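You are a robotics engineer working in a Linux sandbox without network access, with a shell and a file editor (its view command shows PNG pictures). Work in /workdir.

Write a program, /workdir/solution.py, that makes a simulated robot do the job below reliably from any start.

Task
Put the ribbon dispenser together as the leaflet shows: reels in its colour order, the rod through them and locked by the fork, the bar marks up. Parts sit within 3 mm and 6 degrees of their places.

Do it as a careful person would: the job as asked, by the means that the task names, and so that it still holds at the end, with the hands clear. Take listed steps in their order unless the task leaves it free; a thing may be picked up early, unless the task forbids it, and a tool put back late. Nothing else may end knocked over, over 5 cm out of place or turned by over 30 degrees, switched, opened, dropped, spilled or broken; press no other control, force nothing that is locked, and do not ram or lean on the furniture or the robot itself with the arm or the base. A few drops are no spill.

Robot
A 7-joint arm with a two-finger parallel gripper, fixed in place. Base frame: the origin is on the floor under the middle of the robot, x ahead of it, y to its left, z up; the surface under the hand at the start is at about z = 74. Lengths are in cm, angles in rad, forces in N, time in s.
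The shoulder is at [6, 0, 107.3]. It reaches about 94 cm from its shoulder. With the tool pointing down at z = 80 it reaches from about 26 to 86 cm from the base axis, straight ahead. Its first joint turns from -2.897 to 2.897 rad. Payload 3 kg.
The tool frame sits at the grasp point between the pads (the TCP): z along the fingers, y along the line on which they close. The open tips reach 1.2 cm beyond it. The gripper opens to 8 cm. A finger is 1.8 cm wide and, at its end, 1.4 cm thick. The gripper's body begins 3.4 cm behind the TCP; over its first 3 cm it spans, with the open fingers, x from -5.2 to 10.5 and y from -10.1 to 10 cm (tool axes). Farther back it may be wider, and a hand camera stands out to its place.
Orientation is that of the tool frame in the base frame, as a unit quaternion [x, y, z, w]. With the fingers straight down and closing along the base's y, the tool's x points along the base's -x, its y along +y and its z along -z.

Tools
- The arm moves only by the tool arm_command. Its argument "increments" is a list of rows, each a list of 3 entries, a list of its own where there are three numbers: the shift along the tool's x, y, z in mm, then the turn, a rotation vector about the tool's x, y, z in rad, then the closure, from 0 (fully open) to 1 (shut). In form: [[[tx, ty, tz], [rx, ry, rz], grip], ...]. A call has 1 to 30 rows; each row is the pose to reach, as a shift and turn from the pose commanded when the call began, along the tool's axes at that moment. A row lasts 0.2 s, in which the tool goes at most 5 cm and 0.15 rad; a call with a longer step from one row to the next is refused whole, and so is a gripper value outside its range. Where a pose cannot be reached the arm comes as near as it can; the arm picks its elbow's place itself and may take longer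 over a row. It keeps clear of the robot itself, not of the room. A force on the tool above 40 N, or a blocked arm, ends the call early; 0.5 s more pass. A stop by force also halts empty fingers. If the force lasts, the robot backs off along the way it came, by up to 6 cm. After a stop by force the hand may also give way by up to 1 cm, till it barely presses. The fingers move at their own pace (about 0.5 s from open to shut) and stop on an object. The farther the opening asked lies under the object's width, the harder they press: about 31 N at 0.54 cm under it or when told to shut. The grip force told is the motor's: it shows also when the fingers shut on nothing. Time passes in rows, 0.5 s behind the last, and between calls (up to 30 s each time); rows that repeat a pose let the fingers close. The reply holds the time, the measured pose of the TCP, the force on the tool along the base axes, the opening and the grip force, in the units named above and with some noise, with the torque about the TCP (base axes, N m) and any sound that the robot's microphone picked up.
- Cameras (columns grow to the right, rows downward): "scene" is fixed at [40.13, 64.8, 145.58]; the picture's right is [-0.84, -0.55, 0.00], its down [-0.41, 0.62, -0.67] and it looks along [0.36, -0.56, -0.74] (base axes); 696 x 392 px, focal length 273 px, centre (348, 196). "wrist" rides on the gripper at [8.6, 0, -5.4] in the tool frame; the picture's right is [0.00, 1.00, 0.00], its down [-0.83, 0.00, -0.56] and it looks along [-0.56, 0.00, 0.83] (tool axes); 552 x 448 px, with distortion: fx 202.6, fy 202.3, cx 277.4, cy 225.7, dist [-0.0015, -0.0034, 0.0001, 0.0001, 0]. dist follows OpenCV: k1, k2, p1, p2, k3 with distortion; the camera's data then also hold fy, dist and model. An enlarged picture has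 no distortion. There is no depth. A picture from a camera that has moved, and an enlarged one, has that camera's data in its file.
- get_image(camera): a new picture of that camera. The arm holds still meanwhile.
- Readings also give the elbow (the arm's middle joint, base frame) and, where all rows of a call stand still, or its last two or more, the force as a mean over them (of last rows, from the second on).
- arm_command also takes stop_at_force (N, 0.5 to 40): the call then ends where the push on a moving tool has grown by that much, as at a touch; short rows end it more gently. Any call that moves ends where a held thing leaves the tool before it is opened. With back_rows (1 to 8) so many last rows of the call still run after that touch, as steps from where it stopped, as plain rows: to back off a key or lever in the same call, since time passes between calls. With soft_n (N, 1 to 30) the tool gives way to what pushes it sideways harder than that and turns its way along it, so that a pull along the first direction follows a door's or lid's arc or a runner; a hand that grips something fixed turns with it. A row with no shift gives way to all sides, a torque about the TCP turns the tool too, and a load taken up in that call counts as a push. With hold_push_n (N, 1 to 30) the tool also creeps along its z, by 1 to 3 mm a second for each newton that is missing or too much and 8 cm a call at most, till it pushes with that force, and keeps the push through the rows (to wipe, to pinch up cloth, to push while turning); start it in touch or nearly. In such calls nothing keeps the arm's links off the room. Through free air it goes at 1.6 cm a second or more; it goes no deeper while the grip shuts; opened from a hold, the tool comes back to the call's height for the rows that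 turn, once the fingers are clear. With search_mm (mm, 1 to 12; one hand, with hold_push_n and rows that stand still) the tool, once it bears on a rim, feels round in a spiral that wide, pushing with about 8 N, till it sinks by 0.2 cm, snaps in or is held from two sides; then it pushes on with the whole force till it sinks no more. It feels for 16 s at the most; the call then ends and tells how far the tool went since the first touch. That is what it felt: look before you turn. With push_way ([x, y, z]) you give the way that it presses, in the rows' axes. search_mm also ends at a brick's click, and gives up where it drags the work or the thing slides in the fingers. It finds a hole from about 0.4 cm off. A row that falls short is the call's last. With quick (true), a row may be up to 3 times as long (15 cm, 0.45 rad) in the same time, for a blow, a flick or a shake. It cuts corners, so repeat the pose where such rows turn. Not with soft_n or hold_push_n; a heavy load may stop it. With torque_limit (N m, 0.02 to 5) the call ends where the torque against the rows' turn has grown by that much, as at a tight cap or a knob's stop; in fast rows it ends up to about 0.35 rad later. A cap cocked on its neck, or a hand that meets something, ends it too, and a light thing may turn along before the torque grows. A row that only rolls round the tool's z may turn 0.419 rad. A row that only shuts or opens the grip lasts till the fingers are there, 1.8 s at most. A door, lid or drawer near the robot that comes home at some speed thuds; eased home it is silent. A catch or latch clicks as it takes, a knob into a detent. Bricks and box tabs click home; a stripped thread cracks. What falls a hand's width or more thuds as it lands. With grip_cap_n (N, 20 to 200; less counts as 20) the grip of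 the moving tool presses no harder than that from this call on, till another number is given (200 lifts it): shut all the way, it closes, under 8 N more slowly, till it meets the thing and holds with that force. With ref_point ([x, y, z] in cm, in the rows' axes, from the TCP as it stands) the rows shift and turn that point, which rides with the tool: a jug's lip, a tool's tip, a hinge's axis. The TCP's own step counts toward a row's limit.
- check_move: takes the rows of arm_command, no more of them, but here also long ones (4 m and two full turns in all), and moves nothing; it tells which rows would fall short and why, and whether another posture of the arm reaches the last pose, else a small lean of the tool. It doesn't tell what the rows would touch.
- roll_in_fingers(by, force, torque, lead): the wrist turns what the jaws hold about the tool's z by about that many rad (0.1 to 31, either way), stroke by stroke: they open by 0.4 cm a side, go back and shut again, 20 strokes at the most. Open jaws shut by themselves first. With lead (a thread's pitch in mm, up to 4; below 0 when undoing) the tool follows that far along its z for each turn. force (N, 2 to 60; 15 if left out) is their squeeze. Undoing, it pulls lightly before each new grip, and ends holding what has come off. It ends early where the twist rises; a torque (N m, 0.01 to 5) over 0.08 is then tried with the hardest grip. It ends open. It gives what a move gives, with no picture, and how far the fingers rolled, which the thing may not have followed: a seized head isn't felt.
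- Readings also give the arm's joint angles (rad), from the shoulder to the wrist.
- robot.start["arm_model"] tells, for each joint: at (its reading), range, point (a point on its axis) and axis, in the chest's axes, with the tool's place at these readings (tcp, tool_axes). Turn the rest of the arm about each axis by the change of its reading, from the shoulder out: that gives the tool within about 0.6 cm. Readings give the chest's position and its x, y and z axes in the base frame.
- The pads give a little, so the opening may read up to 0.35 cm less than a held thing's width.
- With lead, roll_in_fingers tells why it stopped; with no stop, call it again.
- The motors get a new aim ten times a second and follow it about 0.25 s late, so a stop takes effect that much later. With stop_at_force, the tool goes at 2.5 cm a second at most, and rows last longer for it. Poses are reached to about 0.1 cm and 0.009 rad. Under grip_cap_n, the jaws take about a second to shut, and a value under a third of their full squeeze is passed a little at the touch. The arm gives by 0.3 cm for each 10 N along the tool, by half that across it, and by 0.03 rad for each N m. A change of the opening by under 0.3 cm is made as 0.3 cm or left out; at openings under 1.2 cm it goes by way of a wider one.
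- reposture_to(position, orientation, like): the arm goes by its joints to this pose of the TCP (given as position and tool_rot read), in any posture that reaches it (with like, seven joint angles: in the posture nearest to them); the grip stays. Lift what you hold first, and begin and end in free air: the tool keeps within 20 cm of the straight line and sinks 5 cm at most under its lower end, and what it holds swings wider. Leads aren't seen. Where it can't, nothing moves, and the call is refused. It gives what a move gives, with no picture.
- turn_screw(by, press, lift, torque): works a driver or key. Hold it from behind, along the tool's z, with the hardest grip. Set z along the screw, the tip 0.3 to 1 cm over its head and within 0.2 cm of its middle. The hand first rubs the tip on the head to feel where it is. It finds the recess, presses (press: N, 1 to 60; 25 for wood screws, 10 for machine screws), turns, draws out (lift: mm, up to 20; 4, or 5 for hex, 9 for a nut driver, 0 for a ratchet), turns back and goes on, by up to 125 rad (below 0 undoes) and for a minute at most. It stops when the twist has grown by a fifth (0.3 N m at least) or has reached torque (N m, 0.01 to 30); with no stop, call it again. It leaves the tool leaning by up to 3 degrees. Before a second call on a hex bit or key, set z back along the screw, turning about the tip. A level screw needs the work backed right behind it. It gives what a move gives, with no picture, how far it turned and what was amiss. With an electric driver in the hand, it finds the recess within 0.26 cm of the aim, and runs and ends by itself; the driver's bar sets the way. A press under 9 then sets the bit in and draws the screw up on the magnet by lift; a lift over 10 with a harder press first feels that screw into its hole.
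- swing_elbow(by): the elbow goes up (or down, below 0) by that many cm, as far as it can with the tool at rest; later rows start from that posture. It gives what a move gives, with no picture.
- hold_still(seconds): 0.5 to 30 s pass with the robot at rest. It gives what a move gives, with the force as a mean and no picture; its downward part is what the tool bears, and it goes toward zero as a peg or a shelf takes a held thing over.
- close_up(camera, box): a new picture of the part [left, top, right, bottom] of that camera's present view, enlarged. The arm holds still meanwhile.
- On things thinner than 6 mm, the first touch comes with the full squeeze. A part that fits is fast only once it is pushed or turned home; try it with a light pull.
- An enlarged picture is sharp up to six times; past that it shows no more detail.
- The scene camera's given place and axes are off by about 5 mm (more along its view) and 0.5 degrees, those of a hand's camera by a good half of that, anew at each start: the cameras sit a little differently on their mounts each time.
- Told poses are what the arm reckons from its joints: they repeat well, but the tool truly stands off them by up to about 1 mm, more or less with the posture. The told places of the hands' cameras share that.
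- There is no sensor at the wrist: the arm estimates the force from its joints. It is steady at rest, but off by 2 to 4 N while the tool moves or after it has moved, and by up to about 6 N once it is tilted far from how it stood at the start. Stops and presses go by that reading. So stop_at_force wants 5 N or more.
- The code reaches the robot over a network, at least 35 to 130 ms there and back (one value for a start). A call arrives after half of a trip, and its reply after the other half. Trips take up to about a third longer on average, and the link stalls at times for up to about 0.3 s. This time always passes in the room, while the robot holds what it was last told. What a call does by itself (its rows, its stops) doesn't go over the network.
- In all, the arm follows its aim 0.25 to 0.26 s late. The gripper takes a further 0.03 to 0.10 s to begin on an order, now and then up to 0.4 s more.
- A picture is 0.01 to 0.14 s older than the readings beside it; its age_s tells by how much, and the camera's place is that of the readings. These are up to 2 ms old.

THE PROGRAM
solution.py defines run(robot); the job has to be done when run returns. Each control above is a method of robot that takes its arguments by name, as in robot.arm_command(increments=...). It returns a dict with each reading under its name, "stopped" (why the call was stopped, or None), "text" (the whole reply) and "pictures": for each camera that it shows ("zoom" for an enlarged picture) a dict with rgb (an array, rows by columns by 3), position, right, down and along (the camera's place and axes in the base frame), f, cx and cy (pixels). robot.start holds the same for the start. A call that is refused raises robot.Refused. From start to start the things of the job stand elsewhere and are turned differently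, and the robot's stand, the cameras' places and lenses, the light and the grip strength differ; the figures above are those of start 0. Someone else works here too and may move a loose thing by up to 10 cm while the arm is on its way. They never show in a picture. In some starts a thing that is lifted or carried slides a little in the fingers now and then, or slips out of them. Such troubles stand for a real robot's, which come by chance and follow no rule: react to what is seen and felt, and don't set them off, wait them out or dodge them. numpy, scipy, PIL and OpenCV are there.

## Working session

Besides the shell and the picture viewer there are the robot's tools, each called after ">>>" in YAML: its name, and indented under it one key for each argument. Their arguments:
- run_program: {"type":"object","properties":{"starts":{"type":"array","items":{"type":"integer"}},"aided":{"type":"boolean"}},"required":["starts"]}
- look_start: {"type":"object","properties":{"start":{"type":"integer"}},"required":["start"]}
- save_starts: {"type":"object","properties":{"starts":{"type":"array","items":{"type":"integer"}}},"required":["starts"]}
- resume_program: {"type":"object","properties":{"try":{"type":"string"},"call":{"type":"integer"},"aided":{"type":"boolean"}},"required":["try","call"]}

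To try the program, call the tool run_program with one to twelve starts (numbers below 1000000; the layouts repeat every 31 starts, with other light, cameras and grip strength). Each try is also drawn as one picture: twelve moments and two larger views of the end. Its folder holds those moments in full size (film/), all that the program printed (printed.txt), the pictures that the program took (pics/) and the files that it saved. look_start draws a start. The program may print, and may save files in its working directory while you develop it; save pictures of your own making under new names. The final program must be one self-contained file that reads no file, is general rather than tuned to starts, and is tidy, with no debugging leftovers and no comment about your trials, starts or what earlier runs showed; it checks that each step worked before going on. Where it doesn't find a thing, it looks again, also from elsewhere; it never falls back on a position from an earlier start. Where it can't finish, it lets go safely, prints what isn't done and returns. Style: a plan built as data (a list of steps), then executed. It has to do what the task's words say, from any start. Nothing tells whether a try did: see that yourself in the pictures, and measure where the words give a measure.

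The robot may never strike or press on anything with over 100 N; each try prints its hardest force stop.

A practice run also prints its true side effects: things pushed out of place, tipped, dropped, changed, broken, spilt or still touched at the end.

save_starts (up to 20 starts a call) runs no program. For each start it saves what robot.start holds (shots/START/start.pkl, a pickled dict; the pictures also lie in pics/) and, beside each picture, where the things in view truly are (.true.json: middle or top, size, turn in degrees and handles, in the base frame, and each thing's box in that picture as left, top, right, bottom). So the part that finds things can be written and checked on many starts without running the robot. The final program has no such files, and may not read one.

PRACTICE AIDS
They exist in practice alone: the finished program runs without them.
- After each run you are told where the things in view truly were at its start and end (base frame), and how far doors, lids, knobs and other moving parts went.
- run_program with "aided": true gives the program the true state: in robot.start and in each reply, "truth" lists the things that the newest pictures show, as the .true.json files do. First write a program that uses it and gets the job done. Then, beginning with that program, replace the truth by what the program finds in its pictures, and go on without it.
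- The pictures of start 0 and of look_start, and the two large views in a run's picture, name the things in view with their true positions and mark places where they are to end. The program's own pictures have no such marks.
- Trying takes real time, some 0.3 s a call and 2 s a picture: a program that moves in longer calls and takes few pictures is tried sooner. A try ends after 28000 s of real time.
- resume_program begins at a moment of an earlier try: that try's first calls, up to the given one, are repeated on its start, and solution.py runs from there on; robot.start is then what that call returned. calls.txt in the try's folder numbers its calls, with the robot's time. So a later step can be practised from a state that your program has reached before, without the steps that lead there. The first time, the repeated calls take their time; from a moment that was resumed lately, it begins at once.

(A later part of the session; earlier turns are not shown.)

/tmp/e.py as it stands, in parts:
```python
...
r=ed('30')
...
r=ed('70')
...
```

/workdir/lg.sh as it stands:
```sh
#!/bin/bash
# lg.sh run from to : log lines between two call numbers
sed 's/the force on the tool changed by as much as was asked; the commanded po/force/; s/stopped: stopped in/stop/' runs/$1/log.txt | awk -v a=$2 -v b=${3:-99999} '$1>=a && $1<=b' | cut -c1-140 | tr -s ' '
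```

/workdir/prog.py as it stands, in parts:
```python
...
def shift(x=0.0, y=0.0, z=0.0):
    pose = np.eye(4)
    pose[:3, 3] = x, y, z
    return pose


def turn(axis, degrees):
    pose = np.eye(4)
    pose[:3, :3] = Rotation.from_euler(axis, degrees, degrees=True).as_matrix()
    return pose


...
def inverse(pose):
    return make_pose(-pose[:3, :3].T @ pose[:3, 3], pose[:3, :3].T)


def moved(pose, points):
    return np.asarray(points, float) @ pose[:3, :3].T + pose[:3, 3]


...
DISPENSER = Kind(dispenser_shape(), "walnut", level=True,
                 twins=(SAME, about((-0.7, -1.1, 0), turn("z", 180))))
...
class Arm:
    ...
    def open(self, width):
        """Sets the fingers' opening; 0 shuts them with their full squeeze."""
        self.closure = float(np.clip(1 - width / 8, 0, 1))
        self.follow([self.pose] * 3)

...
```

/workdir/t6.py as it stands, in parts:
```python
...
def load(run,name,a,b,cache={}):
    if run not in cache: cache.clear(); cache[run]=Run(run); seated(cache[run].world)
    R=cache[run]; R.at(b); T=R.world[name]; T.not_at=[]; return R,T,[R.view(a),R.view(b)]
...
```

>>> run_program:
  starts: [155,158,159,160,161,163,165,166,168,169,172,173]
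  aided: true

```text
start 155: the program ran to its end; ended at 935 s after 483 calls; force stops 0; side effects: none; picture: runs/039_start155/film.png
truly, at the start (base frame, cm): ribbon dispenser middle [63.9, 14.9, 77.2], turned -108.0 degrees; ribbon reel middle [57.2, 39.5, 77.2], turned -90.0 degrees; ribbon reel middle [66.8, 33.7, 77.2], turned -90.0 degrees; ribbon reel middle [66.7, 54.7, 75.1], turned -42.0 degrees; ribbon reel middle [57.2, 45.3, 77.2], turned -90.0 degrees; ribbon reel middle [66.8, 39.5, 77.2], turned -90.0 degrees; reel divider middle [75.7, -3.0, 76.8], turned -90.0 degrees; reel divider middle [75.7, -6.5, 76.8], turned -90.0 degrees; reel divider middle [75.7, -10.0, 76.8], turned -90.0 degrees; reel divider middle [75.7, -13.5, 76.8], turned -90.0 degrees; reel rod middle [64.2, -15.4, 75.1], turned -116.0 degrees; locking fork middle [74.8, -28.3, 74.6], turned -2.0 degrees; measuring bar middle [51.9, -12.2, 74.7], turned -72.0 degrees; purple ribbon reel middle [57.2, 33.7, 77.2], turned -90.0 degrees; reel tray middle [62.0, 39.5, 74.8], turned -90.0 degrees
truly, at the end (base frame, cm): ribbon dispenser middle [63.9, 14.9, 77.2], turned -108.0 degrees; ribbon reel middle [66.8, 20.5, 78.0], turned -108.0 degrees; ribbon reel middle [65.8, 17.2, 78.0], turned 72.0 degrees; ribbon reel middle [64.8, 14.1, 78.1], turned 72.0 degrees; ribbon reel middle [63.7, 10.8, 78.0], turned -108.0 degrees; ribbon reel middle [62.7, 7.6, 78.0], turned -108.0 degrees; reel divider middle [66.3, 18.8, 77.4], turned 72.0 degrees; reel divider middle [65.3, 15.6, 77.4], turned 72.0 degrees; reel divider middle [64.2, 12.4, 77.4], turned 72.0 degrees; reel divider middle [63.2, 9.1, 77.4], turned 72.0 degrees; reel rod middle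 [64.6, 13.5, 78.0], turned -108.0 degrees; locking fork middle [67.7, 23.0, 79.6], turned 72.0 degrees; measuring bar middle [59.4, 15.8, 76.1], turned 72.0 degrees; purple ribbon reel middle [57.3, 33.7, 77.2], turned -90.0 degrees
Done.
END div 0.03, div 0.06, div 0.04, div 0.06, red 0.06, pin 0.04, yel 0.17, gre 0.07, blu 0.12, rod 0.05, for 0.11, bar 0.09
calls 481 pictures 132 robot s 935 real s 1189

start 158: the program ran to its end; ended at 817 s after 445 calls; force stops 0; side effects: none; picture: runs/039_start158/film.png
truly, at the start (base frame, cm): ribbon dispenser middle [62.3, 14.5, 77.2], turned 50.0 degrees; ribbon reel middle [57.2, 39.5, 77.2], turned -90.0 degrees; ribbon reel middle [66.8, 33.7, 77.2], turned -90.0 degrees; ribbon reel middle [66.8, 45.3, 77.2], turned -90.0 degrees; ribbon reel middle [68.7, 54.5, 75.1], turned 96.0 degrees; ribbon reel middle [66.8, 39.5, 77.2], turned -90.0 degrees; reel divider middle [76.8, -3.4, 76.8], turned -92.0 degrees; reel divider middle [76.7, -6.9, 76.8], turned -92.0 degrees; reel divider middle [76.6, -10.4, 76.8], turned -92.0 degrees; reel divider middle [76.5, -13.9, 76.8], turned -92.0 degrees; reel rod middle [67.2, -28.2, 74.9], turned 165.0 degrees; locking fork middle [70.5, -12.6, 75.2], turned 76.0 degrees; measuring bar middle [50.3, -10.2, 74.7], turned -17.0 degrees; purple ribbon reel middle [57.2, 33.7, 77.2], turned -90.0 degrees; reel tray middle [62.0, 39.5, 74.8], turned -90.0 degrees
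truly, at the end (base frame, cm): ribbon dispenser middle [59.9, 15.9, 77.2], turned 70.0 degrees; ribbon reel middle [56.7, 10.5, 78.0], turned -110.0 degrees; ribbon reel middle [57.9, 13.7, 78.0], turned -110.0 degrees; ribbon reel middle [59.1, 16.9, 78.0], turned -110.0 degrees; ribbon reel middle [60.3, 20.1, 78.0], turned 70.0 degrees; ribbon reel middle [61.4, 23.3, 78.0], turned 70.0 degrees; reel divider middle [57.3, 12.0, 77.4], turned 70.0 degrees; reel divider middle [58.5, 15.2, 77.4], turned -110.0 degrees; reel divider middle [59.7, 18.4, 77.4], turned 70.0 degrees; reel divider middle [60.8, 21.6, 77.4], turned -110.0 degrees; reel rod middle [59.3, 17.4, 78.0], turned 70.0 degrees; locking fork middle [55.8, 8.1, 79.6], turned 70.0 degrees; measuring bar middle [64.3, 14.9, 76.1], turned -111.0 degrees; purple ribbon reel middle [57.2, 33.7, 77.2], turned -90.0 degrees
Done.
END div 0.09, div 0.06, div 0.05, div 0.07, red 0.10, pin 0.07, yel 0.05, gre 0.06, blu 0.07, rod 0.12, for 0.13, bar 0.08
calls 443 pictures 122 robot s 817 real s 1108

start 159: the program ran to its end; ended at 815 s after 439 calls; force stops 0; side effects: none; picture: runs/039_start159/film.png
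truly, at the start (base frame, cm): ribbon dispenser middle [35.4, 47.4, 77.2], turned -151.0 degrees; ribbon reel middle [23.1, 64.8, 77.2], turned -45.0 degrees; ribbon reel middle [34.0, 67.5, 77.2], turned -45.0 degrees; ribbon reel middle [19.7, 80.4, 75.1], turned -148.0 degrees; ribbon reel middle [14.9, 73.0, 75.4], turned 135.0 degrees; ribbon reel middle [29.9, 71.6, 77.2], turned -45.0 degrees; reel divider middle [66.4, 47.8, 76.8], turned -47.0 degrees; reel divider middle [68.8, 45.2, 76.8], turned -47.0 degrees; reel divider middle [71.2, 42.7, 76.8], turned -47.0 degrees; reel divider middle [73.6, 40.1, 76.8], turned -47.0 degrees; reel rod middle [66.2, 32.2, 76.8], turned -47.0 degrees; locking fork middle [72.3, 31.3, 75.2], turned 121.0 degrees; measuring bar middle [55.9, 23.4, 74.7], turned -29.0 degrees
truly, at the end (base frame, cm): ribbon dispenser middle [35.4, 47.4, 77.2], turned -151.0 degrees; ribbon reel middle [41.4, 49.4, 78.0], turned 29.0 degrees; ribbon reel middle [38.4, 47.8, 78.1], turned -151.0 degrees; ribbon reel middle [35.5, 46.2, 78.0], turned 29.0 degrees; ribbon reel middle [32.4, 44.5, 78.0], turned 29.0 degrees; ribbon reel middle [29.4, 42.9, 78.0], turned 29.0 degrees; reel divider middle [39.9, 48.6, 77.4], turned 29.0 degrees; reel divider middle [36.9, 47.0, 77.4], turned -151.0 degrees; reel divider middle [33.9, 45.3, 77.4], turned -151.0 degrees; reel divider middle [30.9, 43.7, 77.4], turned -151.0 degrees; reel rod middle [34.9, 45.9, 78.0], turned -151.0 degrees; locking fork middle [43.7, 50.7, 79.6], turned 29.0 degrees; measuring bar middle [32.8, 51.1, 76.1], turned 29.0 degrees; purple ribbon reel middle [27.2, 60.7, 77.2], turned -45.0 degrees
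fit the divider 2: the divider 2 has slid in the fingers
Done.
END div 0.08, div 0.04, div 0.04, div 0.01, red 0.11, pin 0.10, yel 0.14, gre 0.03, blu 0.04, rod 0.08, for 0.11, bar 0.15
calls 437 pictures 119 robot s 815 real s 1087

start 160: the program ran to its end; ended at 1082 s after 529 calls; force stops 0; side effects: none; picture: runs/039_start160/film.png
truly, at the start (base frame, cm): ribbon dispenser middle [38.8, 47.9, 77.2], turned -122.0 degrees; ribbon reel middle [23.1, 64.8, 77.2], turned -45.0 degrees; ribbon reel middle [34.0, 67.5, 77.2], turned -45.0 degrees; ribbon reel middle [21.0, 82.9, 75.1], turned -81.0 degrees; ribbon reel middle [12.8, 74.5, 75.1], turned -101.0 degrees; ribbon reel middle [29.9, 71.6, 77.2], turned -45.0 degrees; reel divider middle [66.2, 47.8, 76.8], turned -44.0 degrees; reel divider middle [68.7, 45.4, 76.8], turned -44.0 degrees; reel divider middle [71.3, 42.9, 76.8], turned -44.0 degrees; reel divider middle [73.8, 40.5, 76.8], turned -44.0 degrees; reel rod middle [66.9, 32.3, 76.8], turned -44.0 degrees; locking fork middle [78.0, 27.8, 75.2], turned -54.0 degrees; measuring bar middle [59.5, 21.9, 74.7], turned -7.0 degrees; purple ribbon reel middle [27.2, 60.7, 77.2], turned -45.0 degrees; reel tray middle [26.5, 68.2, 74.8], turned -45.0 degrees
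truly, at the end (base frame, cm): ribbon dispenser middle [41.2, 52.2, 77.2], turned -121.0 degrees; ribbon reel middle [45.4, 56.9, 78.0], turned -121.0 degrees; ribbon reel middle [43.6, 54.0, 78.0], turned 59.0 degrees; ribbon reel middle [41.9, 51.1, 78.1], turned -121.0 degrees; ribbon reel middle [40.1, 48.2, 78.0], turned 59.0 degrees; ribbon reel middle [38.3, 45.2, 78.0], turned -121.0 degrees; reel divider middle [44.5, 55.4, 77.4], turned 59.0 degrees; reel divider middle [42.8, 52.6, 77.4], turned -121.0 degrees; reel divider middle [40.9, 49.6, 77.4], turned -121.0 degrees; reel divider middle [39.2, 46.7, 77.4], turned 59.0 degrees; reel rod middle [41.5, 50.6, 78.0], turned -121.0 degrees; locking fork middle [46.8, 59.1, 79.6], turned 58.0 degrees; measuring bar middle [37.1, 54.0, 76.1], turned 59.0 degrees; purple ribbon reel middle [27.2, 60.7, 77.2], turned -45.0 degrees
fit the bar: the bar is no longer where it was
Done.
END div 0.12, div 0.14, div 0.06, div 0.06, red 0.12, pin 0.07, yel 0.14, gre 0.06, blu 0.09, rod 0.13, for 0.18, bar 0.11
calls 527 pictures 137 robot s 1082 real s 1374

start 161: the program ran to its end; ended at 1031 s after 549 calls; force stops 0; side effects: none; picture: runs/039_start161/film.png
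truly, at the start (base frame, cm): ribbon dispenser middle [62.2, 5.0, 77.2], turned 136.0 degrees; ribbon reel middle [55.5, 33.5, 77.2], turned -124.0 degrees; ribbon reel middle [60.2, 23.4, 77.2], turned -124.0 degrees; ribbon reel middle [69.3, 38.4, 75.4], turned 56.0 degrees; ribbon reel middle [61.3, 43.8, 75.4], turned 56.0 degrees; ribbon reel middle [64.0, 28.8, 77.3], turned 44.0 degrees; reel divider middle [76.9, -13.7, 76.8], turned -92.0 degrees; reel divider middle [76.8, -17.2, 76.8], turned -92.0 degrees; reel divider middle [76.6, -20.7, 76.8], turned -92.0 degrees; reel divider middle [76.5, -24.2, 76.8], turned -92.0 degrees; reel rod middle [65.8, -24.5, 76.8], turned -92.0 degrees; locking fork middle [70.3, -36.0, 75.2], turned 111.0 degrees; measuring bar middle [52.4, -23.5, 74.7], turned -169.0 degrees; parts board middle [72.3, -24.0, 75.6], turned -92.0 degrees
truly, at the end (base frame, cm): ribbon dispenser middle [62.2, 5.0, 77.2], turned 136.0 degrees; ribbon reel middle [66.0, -0.2, 78.0], turned 136.0 degrees; ribbon reel middle [63.5, 2.2, 78.0], turned -44.0 degrees; ribbon reel middle [61.1, 4.5, 78.0], turned 136.0 degrees; ribbon reel middle [58.6, 6.9, 78.1], turned -44.0 degrees; ribbon reel middle [56.2, 9.3, 78.0], turned -44.0 degrees; reel divider middle [64.8, 1.1, 77.4], turned -44.0 degrees; reel divider middle [62.3, 3.4, 77.4], turned 136.0 degrees; reel divider middle [59.9, 5.8, 77.4], turned -44.0 degrees; reel divider middle [57.3, 8.1, 77.4], turned 136.0 degrees; reel rod middle [60.6, 5.0, 78.0], turned 136.0 degrees; locking fork middle [67.8, -1.9, 79.6], turned 136.0 degrees; measuring bar middle [65.0, 8.6, 76.1], turned -44.0 degrees; purple ribbon reel middle [52.3, 28.7, 77.2], turned -124.0 degrees
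fit the divider 3: the divider 3 has slipped out of the fingers
fit the divider 4: the divider 4 has slipped out of the fingers
Done.
END div 0.12, div 0.11, div 0.12, div 0.12, red 0.18, pin 0.12, yel 0.19, gre 0.16, blu 0.12, rod 0.08, for 0.05, bar 0.14
calls 546 pictures 143 robot s 1030 real s 1269

start 163: the program ran to its end; ended at 781 s after 436 calls; force stops 0; side effects: none; picture: runs/039_start163/film.png
truly, at the start (base frame, cm): ribbon dispenser middle [55.6, 5.9, 77.2], turned -19.0 degrees; ribbon reel middle [55.2, 30.9, 77.2], turned -106.0 degrees; ribbon reel middle [62.7, 22.6, 77.2], turned -106.0 degrees; ribbon reel middle [66.0, 33.7, 77.2], turned -106.0 degrees; ribbon reel middle [62.3, 40.8, 75.4], turned 74.0 degrees; ribbon reel middle [64.4, 28.2, 77.2], turned -106.0 degrees; reel divider middle [75.7, -13.0, 76.8], turned -90.0 degrees; reel divider middle [75.7, -16.5, 76.8], turned -90.0 degrees; reel divider middle [75.7, -20.0, 76.8], turned -90.0 degrees; reel divider middle [75.7, -23.5, 76.8], turned -90.0 degrees; reel rod middle [63.0, -29.3, 75.1], turned -100.0 degrees; locking fork middle [75.7, -28.0, 77.4], turned -90.0 degrees; measuring bar middle [53.1, -21.7, 74.7], turned 39.0 degrees; parts board middle [71.5, -23.5, 75.6], turned -90.0 degrees; purple ribbon reel middle [53.5, 25.3, 77.2], turned -106.0 degrees
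truly, at the end (base frame, cm): ribbon dispenser middle [51.0, 7.5, 77.2], turned -18.0 degrees; ribbon reel middle [45.5, 10.5, 78.0], turned 162.0 degrees; ribbon reel middle [48.7, 9.4, 78.0], turned -18.0 degrees; ribbon reel middle [52.0, 8.4, 78.1], turned -18.0 degrees; ribbon reel middle [55.2, 7.3, 78.0], turned -18.0 degrees; ribbon reel middle [58.4, 6.2, 78.0], turned 162.0 degrees; reel divider middle [47.1, 10.0, 77.4], turned -18.0 degrees; reel divider middle [50.3, 8.9, 77.4], turned 162.0 degrees; reel divider middle [53.5, 7.8, 77.4], turned 162.0 degrees; reel divider middle [56.7, 6.8, 77.4], turned 162.0 degrees; reel rod middle [52.4, 8.1, 78.0], turned -18.0 degrees; locking fork middle [43.0, 11.3, 79.6], turned -19.0 degrees; measuring bar middle [50.2, 3.1, 76.1], turned -19.0 degrees; purple ribbon reel middle [53.6, 25.3, 77.2], turned -106.0 degrees
fit the divider 1: the divider 1 has slid in the fingers
Done.
END div 0.11, div 0.06, div 0.04, div 0.09, red 0.09, pin 0.04, yel 0.14, gre 0.06, blu 0.03, rod 0.09, for 0.08, bar 0.11
calls 434 pictures 125 robot s 781 real s 1080

start 165: the program ran to its end; ended at 761 s after 401 calls; force stops 0; side effects: none; picture: runs/039_start165/film.png
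truly, at the start (base frame, cm): ribbon dispenser middle [40.0, 45.4, 77.2], turned 147.0 degrees; ribbon reel middle [23.1, 64.8, 77.2], turned -45.0 degrees; ribbon reel middle [34.0, 67.5, 77.2], turned -45.0 degrees; ribbon reel middle [19.1, 82.0, 75.1], turned -27.0 degrees; ribbon reel middle [19.0, 68.9, 77.2], turned -45.0 degrees; ribbon reel middle [29.9, 71.6, 77.2], turned -45.0 degrees; reel divider middle [64.1, 45.5, 76.8], turned -38.0 degrees; reel divider middle [66.8, 43.3, 76.8], turned -38.0 degrees; reel divider middle [69.6, 41.2, 76.8], turned -38.0 degrees; reel divider middle [72.3, 39.0, 76.8], turned -38.0 degrees; reel rod middle [66.3, 30.1, 76.8], turned -38.0 degrees; locking fork middle [75.8, 36.2, 77.4], turned -38.0 degrees; measuring bar middle [55.5, 28.1, 74.7], turned -54.0 degrees; purple ribbon reel middle [27.2, 60.7, 77.2], turned -45.0 degrees; reel tray middle [26.5, 68.2, 74.8], turned -45.0 degrees
truly, at the end (base frame, cm): ribbon dispenser middle [40.0, 45.3, 77.2], turned 147.0 degrees; ribbon reel middle [44.6, 41.1, 78.0], turned -33.0 degrees; ribbon reel middle [41.8, 42.9, 78.0], turned 147.0 degrees; ribbon reel middle [38.9, 44.7, 78.0], turned 147.0 degrees; ribbon reel middle [36.0, 46.6, 78.0], turned -33.0 degrees; ribbon reel middle [33.1, 48.4, 78.0], turned -33.0 degrees; reel divider middle [43.3, 42.0, 77.4], turned 147.0 degrees; reel divider middle [40.4, 43.9, 77.4], turned -33.0 degrees; reel divider middle [37.5, 45.6, 77.4], turned 147.0 degrees; reel divider middle [34.6, 47.5, 77.4], turned -33.0 degrees; reel rod middle [38.4, 45.1, 78.0], turned 148.0 degrees; locking fork middle [46.8, 39.7, 79.6], turned -32.0 degrees; measuring bar middle [41.9, 49.5, 76.1], turned 147.0 degrees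; purple ribbon reel middle [27.3, 60.9, 77.2], turned -45.0 degrees
Done.
END div 0.13, div 0.11, div 0.08, div 0.03, red 0.06, pin 0.06, yel 0.05, gre 0.05, blu 0.11, rod 0.15, for 0.08, bar 0.07
calls 399 pictures 115 robot s 760 real s 1046

start 166: the program ran to its end; ended at 866 s after 482 calls; force stops 0; side effects: none; picture: runs/039_start166/film.png
truly, at the start (base frame, cm): ribbon dispenser middle [46.6, 49.5, 77.2], turned 73.0 degrees; ribbon reel middle [20.9, 67.4, 77.2], turned -72.0 degrees; ribbon reel middle [31.8, 64.9, 77.2], turned -72.0 degrees; ribbon reel middle [28.3, 75.9, 77.2], turned -72.0 degrees; ribbon reel middle [19.1, 73.0, 77.2], turned -72.0 degrees; ribbon reel middle [30.0, 70.4, 77.2], turned -72.0 degrees; reel divider middle [66.3, 47.9, 76.8], turned -45.0 degrees; reel divider middle [68.7, 45.4, 76.8], turned -45.0 degrees; reel divider middle [71.2, 42.9, 76.8], turned -45.0 degrees; reel divider middle [73.7, 40.4, 76.8], turned -45.0 degrees; reel rod middle [79.1, 25.8, 74.9], turned -134.0 degrees; locking fork middle [71.8, 34.0, 75.2], turned 147.0 degrees; measuring bar middle [60.0, 19.5, 74.7], turned -141.0 degrees
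truly, at the end (base frame, cm): ribbon dispenser middle [42.3, 45.3, 77.2], turned 93.0 degrees; ribbon reel middle [41.5, 39.1, 78.0], turned -87.0 degrees; ribbon reel middle [41.3, 42.5, 78.0], turned -87.0 degrees; ribbon reel middle [41.1, 45.9, 78.0], turned -87.0 degrees; ribbon reel middle [40.9, 49.3, 78.0], turned 93.0 degrees; ribbon reel middle [40.7, 52.6, 78.0], turned -87.0 degrees; reel divider middle [41.4, 40.7, 77.4], turned -87.0 degrees; reel divider middle [41.2, 44.2, 77.4], turned -87.0 degrees; reel divider middle [41.0, 47.5, 77.4], turned 93.0 degrees; reel divider middle [40.9, 50.9, 77.4], turned 93.0 degrees; reel rod middle [41.0, 46.6, 77.9], turned 93.0 degrees; locking fork middle [41.6, 36.5, 79.6], turned -87.0 degrees; measuring bar middle [46.7, 46.2, 76.1], turned 93.0 degrees; purple ribbon reel middle [22.7, 61.9, 77.2], turned -72.0 degrees
Done.
END div 0.10, div 0.10, div 0.13, div 0.07, red 0.07, pin 0.09, yel 0.11, gre 0.13, blu 0.16, rod 0.34, for 0.10, bar 0.10
calls 479 pictures 131 robot s 866 real s 1203

start 168: the program ran to its end; ended at 948 s after 481 calls; force stops 0; side effects: none; picture: runs/039_start168/film.png
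truly, at the start (base frame, cm): ribbon dispenser middle [65.8, -6.4, 77.2], turned -41.0 degrees; ribbon reel middle [57.2, 19.5, 77.2], turned -90.0 degrees; ribbon reel middle [66.8, 13.7, 77.2], turned -90.0 degrees; ribbon reel middle [66.8, 25.3, 77.2], turned -90.0 degrees; ribbon reel middle [57.2, 33.3, 75.1], turned 101.0 degrees; ribbon reel middle [66.8, 19.5, 77.2], turned -90.0 degrees; reel divider middle [76.7, -24.0, 76.8], turned -94.0 degrees; reel divider middle [76.4, -27.5, 76.8], turned -94.0 degrees; reel divider middle [76.2, -31.0, 76.8], turned -94.0 degrees; reel divider middle [76.0, -34.5, 76.8], turned -94.0 degrees; reel rod middle [65.2, -34.6, 76.8], turned -94.0 degrees; locking fork middle [70.5, -48.2, 74.8], turned 86.0 degrees; measuring bar middle [50.8, -36.9, 74.7], turned -88.0 degrees; parts board middle [71.8, -34.2, 75.6], turned -94.0 degrees
truly, at the end (base frame, cm): ribbon dispenser middle [59.8, -4.9, 77.2], turned -61.0 degrees; ribbon reel middle [57.8, 1.1, 78.0], turned 119.0 degrees; ribbon reel middle [59.4, -1.9, 78.0], turned -61.0 degrees; ribbon reel middle [61.1, -4.9, 78.0], turned 119.0 degrees; ribbon reel middle [62.7, -7.8, 78.0], turned 119.0 degrees; ribbon reel middle [64.3, -10.7, 78.0], turned 119.0 degrees; reel divider middle [58.6, -0.4, 77.4], turned 119.0 degrees; reel divider middle [60.2, -3.4, 77.4], turned -61.0 degrees; reel divider middle [61.9, -6.3, 77.4], turned 119.0 degrees; reel divider middle [63.5, -9.4, 77.4], turned 119.0 degrees; reel rod middle [61.3, -5.4, 78.0], turned -61.0 degrees; locking fork middle [56.5, 3.4, 79.6], turned -61.0 degrees; measuring bar middle [56.1, -7.6, 76.1], turned 119.0 degrees; purple ribbon reel middle [57.2, 13.7, 77.2], turned -90.0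 degrees; reel tray middle [62.1, 19.5, 74.8], turned -90.0 degrees
Done.
END div 0.08, div 0.04, div 0.12, div 0.01, red 0.11, pin 0.06, yel 0.07, gre 0.11, blu 0.18, rod 0.08, for 0.11, bar 0.06
calls 479 pictures 131 robot s 948 real s 1215

start 169: the program ran to its end; ended at 737 s after 393 calls; force stops 0; side effects: none; picture: runs/039_start169/film.png
truly, at the start (base frame, cm): ribbon dispenser middle [44.0, 50.8, 77.2], turned -172.0 degrees; ribbon reel middle [23.1, 64.8, 77.2], turned -45.0 degrees; ribbon reel middle [34.0, 67.5, 77.2], turned -45.0 degrees; ribbon reel middle [25.8, 75.7, 77.2], turned -45.0 degrees; ribbon reel middle [17.7, 79.9, 75.1], turned 18.0 degrees; ribbon reel middle [29.9, 71.6, 77.2], turned -45.0 degrees; reel divider middle [67.7, 47.0, 76.8], turned -50.0 degrees; reel divider middle [69.9, 44.3, 76.8], turned -50.0 degrees; reel divider middle [72.2, 41.6, 76.8], turned -50.0 degrees; reel divider middle [74.4, 39.0, 76.8], turned -50.0 degrees; reel rod middle [66.7, 31.5, 76.8], turned -50.0 degrees; locking fork middle [75.5, 31.2, 76.2], turned -138.0 degrees; measuring bar middle [57.9, 22.1, 74.7], turned -26.0 degrees
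truly, at the end (base frame, cm): ribbon dispenser middle [44.0, 50.8, 77.2], turned -172.0 degrees; ribbon reel middle [50.3, 50.6, 78.0], turned -172.0 degrees; ribbon reel middle [46.9, 50.1, 78.0], turned 8.0 degrees; ribbon reel middle [43.7, 49.6, 78.0], turned 8.0 degrees; ribbon reel middle [40.3, 49.1, 78.1], turned -172.0 degrees; ribbon reel middle [36.8, 48.6, 78.1], turned 8.0 degrees; reel divider middle [48.7, 50.3, 77.4], turned -171.0 degrees; reel divider middle [45.3, 49.8, 77.4], turned -172.0 degrees; reel divider middle [41.9, 49.3, 77.4], turned -172.0 degrees; reel divider middle [38.6, 48.8, 77.4], turned 8.0 degrees; reel rod middle [43.0, 49.5, 78.0], turned -172.0 degrees; locking fork middle [52.9, 50.9, 79.6], turned -171.0 degrees; measuring bar middle [42.8, 55.2, 76.1], turned 8.0 degrees; purple ribbon reel middle [27.2, 60.7, 77.2], turned -45.0 degrees
Done.
END div 0.14, div 0.13, div 0.13, div 0.19, red 0.04, pin 0.04, yel 0.18, gre 0.18, blu 0.14, rod 0.12, for 0.09, bar 0.05
calls 391 pictures 112 robot s 737 real s 1025

start 172: the program ran to its end; ended at 931 s after 505 calls; force stops 0; side effects: none; picture: runs/039_start172/film.png
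truly, at the start (base frame, cm): ribbon dispenser middle [39.4, 44.2, 77.2], turned 18.0 degrees; ribbon reel middle [19.6, 65.2, 77.2], turned -49.0 degrees; ribbon reel middle [39.8, 66.9, 75.1], turned 63.0 degrees; ribbon reel middle [17.9, 79.3, 75.4], turned 131.0 degrees; ribbon reel middle [15.8, 69.5, 77.2], turned -49.0 degrees; ribbon reel middle [26.8, 71.5, 77.2], turned -49.0 degrees; reel divider middle [67.3, 46.0, 76.8], turned -47.0 degrees; reel divider middle [69.6, 43.5, 76.8], turned -47.0 degrees; reel divider middle [72.0, 40.9, 76.8], turned -47.0 degrees; reel divider middle [74.4, 38.3, 76.8], turned -47.0 degrees; reel rod middle [67.0, 30.5, 76.8], turned -47.0 degrees; locking fork middle [77.4, 35.0, 77.4], turned -47.0 degrees; measuring bar middle [54.7, 24.7, 74.7], turned -114.0 degrees; purple ribbon reel middle [23.4, 60.8, 77.2], turned -49.0 degrees; reel tray middle [23.2, 68.3, 74.8], turned -49.0 degrees
truly, at the end (base frame, cm): ribbon dispenser middle [35.0, 43.5, 77.2], turned 23.0 degrees; ribbon reel middle [28.9, 42.1, 78.0], turned -157.0 degrees; ribbon reel middle [32.0, 43.4, 78.0], turned -157.0 degrees; ribbon reel middle [35.2, 44.8, 78.1], turned 23.0 degrees; ribbon reel middle [38.2, 46.1, 78.1], turned -157.0 degrees; ribbon reel middle [41.4, 47.4, 78.0], turned 23.0 degrees; reel divider middle [30.4, 42.8, 77.4], turned 23.0 degrees; reel divider middle [33.6, 44.1, 77.4], turned -157.0 degrees; reel divider middle [36.8, 45.4, 77.4], turned 23.0 degrees; reel divider middle [39.9, 46.7, 77.4], turned 23.0 degrees; reel rod middle [35.7, 44.9, 78.0], turned 23.0 degrees; locking fork middle [26.5, 41.1, 79.6], turned -157.0 degrees; measuring bar middle [37.3, 39.6, 76.1], turned -157.0 degrees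; purple ribbon reel middle [23.5, 60.9, 77.2], turned -49.0 degrees
Done.
END div 0.09, div 0.04, div 0.08, div 0.05, red 0.04, pin 0.04, yel 0.12, gre 0.13, blu 0.03, rod 0.11, for 0.05, bar 0.06
calls 503 pictures 135 robot s 931 real s 1246

start 173: the program ran to its end; ended at 1065 s after 553 calls; force stops 0; side effects: none; picture: runs/039_start173/film.png
truly, at the start (base frame, cm): ribbon dispenser middle [49.0, 39.6, 77.2], turned -126.0 degrees; ribbon reel middle [30.2, 57.8, 77.2], turned -45.0 degrees; ribbon reel middle [41.1, 60.5, 77.2], turned -45.0 degrees; ribbon reel middle [26.1, 75.1, 75.1], turned 89.0 degrees; ribbon reel middle [17.5, 65.5, 75.1], turned -160.0 degrees; ribbon reel middle [37.0, 64.6, 77.2], turned -45.0 degrees; reel divider middle [73.3, 40.8, 76.8], turned -45.0 degrees; reel divider middle [75.8, 38.3, 76.8], turned -45.0 degrees; reel divider middle [78.3, 35.8, 76.8], turned -45.0 degrees; reel divider middle [80.8, 33.4, 76.8], turned -45.0 degrees; reel rod middle [73.7, 25.3, 76.8], turned -45.0 degrees; locking fork middle [80.8, 23.3, 75.2], turned 73.0 degrees; measuring bar middle [65.5, 14.7, 74.7], turned 69.0 degrees
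truly, at the end (base frame, cm): ribbon dispenser middle [54.2, 38.6, 77.2], turned -128.0 degrees; ribbon reel middle [58.9, 42.8, 78.0], turned 52.0 degrees; ribbon reel middle [56.8, 40.1, 78.0], turned 52.0 degrees; ribbon reel middle [54.7, 37.4, 78.0], turned 52.0 degrees; ribbon reel middle [52.7, 34.8, 78.1], turned -128.0 degrees; ribbon reel middle [50.5, 32.0, 78.0], turned 52.0 degrees; reel divider middle [57.9, 41.4, 77.4], turned 52.0 degrees; reel divider middle [55.8, 38.8, 77.4], turned -128.0 degrees; reel divider middle [53.7, 36.1, 77.4], turned 52.0 degrees; reel divider middle [51.6, 33.5, 77.4], turned 52.0 degrees; reel rod middle [54.3, 37.0, 78.0], turned -128.0 degrees; locking fork middle [60.5, 44.8, 79.6], turned 52.0 degrees; measuring bar middle [50.3, 40.9, 76.1], turned -128.0 degrees; purple ribbon reel middle [34.3, 53.7, 77.2], turned -45.0 degrees
make room round the dispenser: the dispenser is no longer where it was
fit the fork: the fork has slid in the fingers
Done.
END div 0.13, div 0.10, div 0.09, div 0.11, red 0.06, pin 0.06, yel 0.07, gre 0.16, blu 0.10, rod 0.11, for 0.08, bar 0.06
calls 550 pictures 144 robot s 1065 real s 1367
```

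```bash
cd /workdir; n=$(grep -m1 "INSTALL rod" runs/039_start166/log.txt | awk '{print $1}'); ./lg.sh 039_start166 $n | cut -c1-135 | head -70; cat > /tmp/e4.py <<'E'
import sys; sys.path.insert(0,'/workdir')
from dv import *
for d in sorted(glob.glob('/workdir/runs/03[09]_*')):
    S=pickle.load(open(d+'/snaps.pkl','rb'))['snaps']
    for x in S[::-1]:
        D=[t for t in x['truth'] if t['name']=='ribbon dispenser']; r=[t for t in x['truth'] if 'rod' in t['name']]
        if D and r: break
    D=D[0]; fr=shift(*D['centre'])@turn('z',D['yaw'])@shift(*-DISPENSER.shape.centre)
    print(d[-8:],x['n'],moved(inverse(fr),np.array(r[0]['centre'])).round(2),r[0]['yaw']-D['yaw'],r[0].get('tilt'),r[0].get('foot_top_z'))
E
python3 /tmp/e4.py
```

```text
 279 524 find blue reel [40.8 52.3 78. ] err[-0.1 -0.1 -0. ] q0.62(e0.82)/4 [277, 279]
 279 524 misses [0.03 0.05 0.14] [0.04 0.03 0.03]
 279 524 make_room
 279 524 INSTALL rod
 283 532 find rod [79.12 25.73 74.8 ] err[ 0.02 -0.07 -0.1 ] q0.75(e0.67)/4 [281, 283]
 283 532 take w2.80 c1.0 30/-2 r0.17
 286 542 confirm [79.06 25.8 74.8 ] err[-0.04 -0. -0.1 ] q0.35(e0.68)
 291 551 took 2.89
 291 551 set down -0/-2 r0.17 [27.81 53.4 76.99]
 295 564 stop row 14: force [27.78, 53.37, 76.99] [0.1, 1.3, 0.4]
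 297 567 INSTALL rod
 302 573 find rod [22.44 44.55 74.8 ] err[-0.06 -0.25 -0.1 ] q0.69(e0.83)/6 [300, 302]
 302 573 take w0.86 c0.0 2/0 r0.20
 305 579 confirm [22.42 44.57 74.8 ] err[-0.08 -0.23 -0.1 ] q0.32(e0.69)
 309 587 took 0.74
 309 587 insert -0/-15 r0.31
 312 591 grip [-0.08 -0.04 -0.02] [-0. 0.3 -0. ] q0.32(e0.69) [ 0. -0.19 0.06]
 312 591 disp [41.17 45.46 73.95] yaw 92.76 q0.41(e0.65)
 314 596 grip [-0.12 -0.04 -0.02] [-0. 0.3 0. ] q0.41(e0.65) [ 0.04 -0.12 0.07]
 319 610 INSTALL rod
 324 616 find rod [40.97 48.85 77.97] err[-0.13 -0.25 -0.03] q0.47(e0.74)/3 [322, 324]
 324 616 misses [2.9 0.01 0.05] [ 2.9 -0.01 -0.01]
 324 616 _press
 327 622 disp [41.21 45.49 73.95] yaw 92.96 q0.36(e0.61)
 329 629 stop row 14: force [40.37, 58.53, 78.09] [0.4, 0.1, 0.0]
 330 632 INSTALL rod
 335 639 find rod [41.07 45.73 77.97] err[-0.03 -0.27 -0.03] q0.65(e0.70)/2 [333, 335]
 335 639 misses [-0.09 0. 0.02] [-0.09 -0. -0. ]
 335 639 INSTALL fork
 339 645 find fork [71.7 33.96 75.18] err[-0.1 -0.04 -0.02] q0.70(e0.72)/3 [337, 339]
 339 645 take w5.20 c1.0 3/-1 r0.17
 342 652 confirm [71.75 33.94 75.11] err[-0.05 -0.06 -0.09] q0.46(e0.68)
 347 662 took 5.11
 347 662 set down 0/0 r0.28 [42.77 21.79 75.43]
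 350 670 stop row 13: force [42.8, 21.81, 75.36] [0.9, 0.6, 2.0]
 352 673 INSTALL fork
 357 679 find fork [42.72 21.75 74.58] err[-0.08 -0.05 -0.02] q0.64(e0.80)/4 [355, 357]
 357 679 take w2.40 c0.8 30/0 r0.10
 362 690 confirm [42.75 21.8 74.58] err[-0.05 -0. -0.02] q0.40(e0.64)
 367 700 took 2.33
 367 700 insert -60/0 r0.45
 373 709 grip [ 0.02 0. -0.09] [ 0.1 1.9 -0.1] q0.40(e0.64) [-0.06 -0.04 -0.05]
 373 709 disp [41.07 45.37 73.95] yaw 93.09 q0.24(e0.50)
 375 711 grip [ 0.07 0. -0.11] [ 0. 2.1 -0. ] q0.24(e0.50) [-0.04 -0.01 0.01]
 379 719 INSTALL fork
 385 727 find fork [41.55 36.41 79.35] err[-0.05 0.31 -0.25] q0.40(e0.64)/4 [383, 385]
 385 727 misses [-0.2 0.44 5.94] [ 0.44 0.03 -0.2 ]
 385 727 take w1.30 c0.3 0/-6 r0.23
 388 734 confirm [41.53 36.46 79.4 ] err[-0.07 0.36 -0.2 ] q0.35(e0.66)
 392 742 took 1.26
 392 742 insert 0/0 r0.28
 395 748 grip [-0.12 0.02 0.05] [-1. 3.8 0.2] q0.35(e0.66) [ 0.16 -0.11 -0.31]
 395 748 disp [41.04 45.78 73.95] yaw 93.26 q0.36(e0.62)
 397 750 grip [-0.01 0.02 -0.02] [-1.2 3.4 0.2] q0.36(e0.62) [ 0.02 -0.12 -0.24]
 401 759 INSTALL fork
 406 765 find fork [41.57 36.41 79.58] err[-0.03 -0.09 -0.02] q0.65(e0.61)/3 [404, 406]
 406 765 misses [0.03 0.02 0.02] [0.02 0.01 0.03]
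 406 765 INSTALL bar
 410 771 find bar [59.96 19.45 74.65] err[-0.04 -0.05 -0.05] q0.78(e0.66)/3 [408, 410]
 410 771 take w1.80 c0.0 0/0 r0.90
 414 783 confirm [59.96 19.5 74.65] err[-0.04 0. -0.05] q0.52(e0.72)
 418 792 took 1.66
 418 792 insert 0/-0 r0.20
 423 799 grip [-0.02 -0.03 -0.01] [-0.1 0.1 0.1] q0.52(e0.72) [-0.03 -0.1 -0.05]
 423 799 disp [41.06 45.75 73.95] yaw 93.26 q0.35(e0.63)
 425 801 grip [-0.02 -0.03 -0.01] [-0.1 0.2 -0. ] q0.35(e0.63) [-0.02 -0.09 -0.02]
 429 807 INSTALL bar
 434 812 find bar [46.65 46.08 76.05] err[-0.05 -0.12 -0.05] q0.71(e0.84)/2 [432, 434]
 434 812 misses [0. 0.02 0.18] [0.01 0.01 0. ]
 434 812 CENTRE red reel
start124 643 [ 0.62 -0.03  4.  ] 0.0 45 [76.3, 79.7]
start125 459 [ 0.63 -0.03  4.  ] -1.0 15 [76.5, 79.4]
start126 532 [0.47 0.03 4.  ] 0.0 15 [76.5, 79.4]
start129 595 [0.6  0.18 4.  ] 0.0 15 [76.5, 79.4]
start130 463 [ 0.6  -0.03  4.  ] 0.0 15 [76.5, 79.4]
start131 481 [ 0.61 -0.02  4.  ] 0.0 15 [76.5, 79.4]
start133 475 [0.6  0.04 4.  ] 0.0 15 [76.5, 79.4]
start136 492 [0.57 0.11 4.  ] 0.0 15 [76.5, 79.4]
start139 469 [ 0.57 -0.    4.  ] 0.0 15 [76.5, 79.4]
start140 494 [0.58 0.03 4.  ] 0.0 15 [76.5, 79.4]
start141 434 [ 0.63 -0.03  4.  ] -1.0 15 [76.5, 79.4]
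start143 479 [0.52 0.06 4.  ] 0.0 15 [76.5, 79.4]
start155 480 [0.49 0.03 4.  ] 0.0 15 [76.5, 79.4]
start158 441 [0.58 0.01 4.  ] 0.0 75 [76.5, 79.4]
start159 436 [0.54 0.   4.  ] 0.0 15 [76.5, 79.4]
start160 526 [0.59 0.02 4.  ] 0.0 15 [76.5, 79.4]
start161 545 [0.53 0.05 4.  ] 0.0 15 [76.5, 79.4]
start163 433 [ 0.52 -0.06  4.  ] 0.0 45 [76.3, 79.7]
start165 398 [ 0.61 -0.03  4.  ] 1.0 15 [76.5, 79.4]
start166 477 [0.74 0.17 3.9 ] 0.0 45 [76.2, 79.7]
start168 477 [0.54 0.   4.  ] 0.0 15 [76.5, 79.4]
start169 390 [0.55 0.08 4.  ] 0.0 15 [76.5, 79.4]
start172 502 [ 0.57 -0.05  4.  ] 0.0 15 [76.5, 79.4]
start173 549 [ 0.57 -0.    4.  ] 0.0 15 [76.5, 79.4]
```

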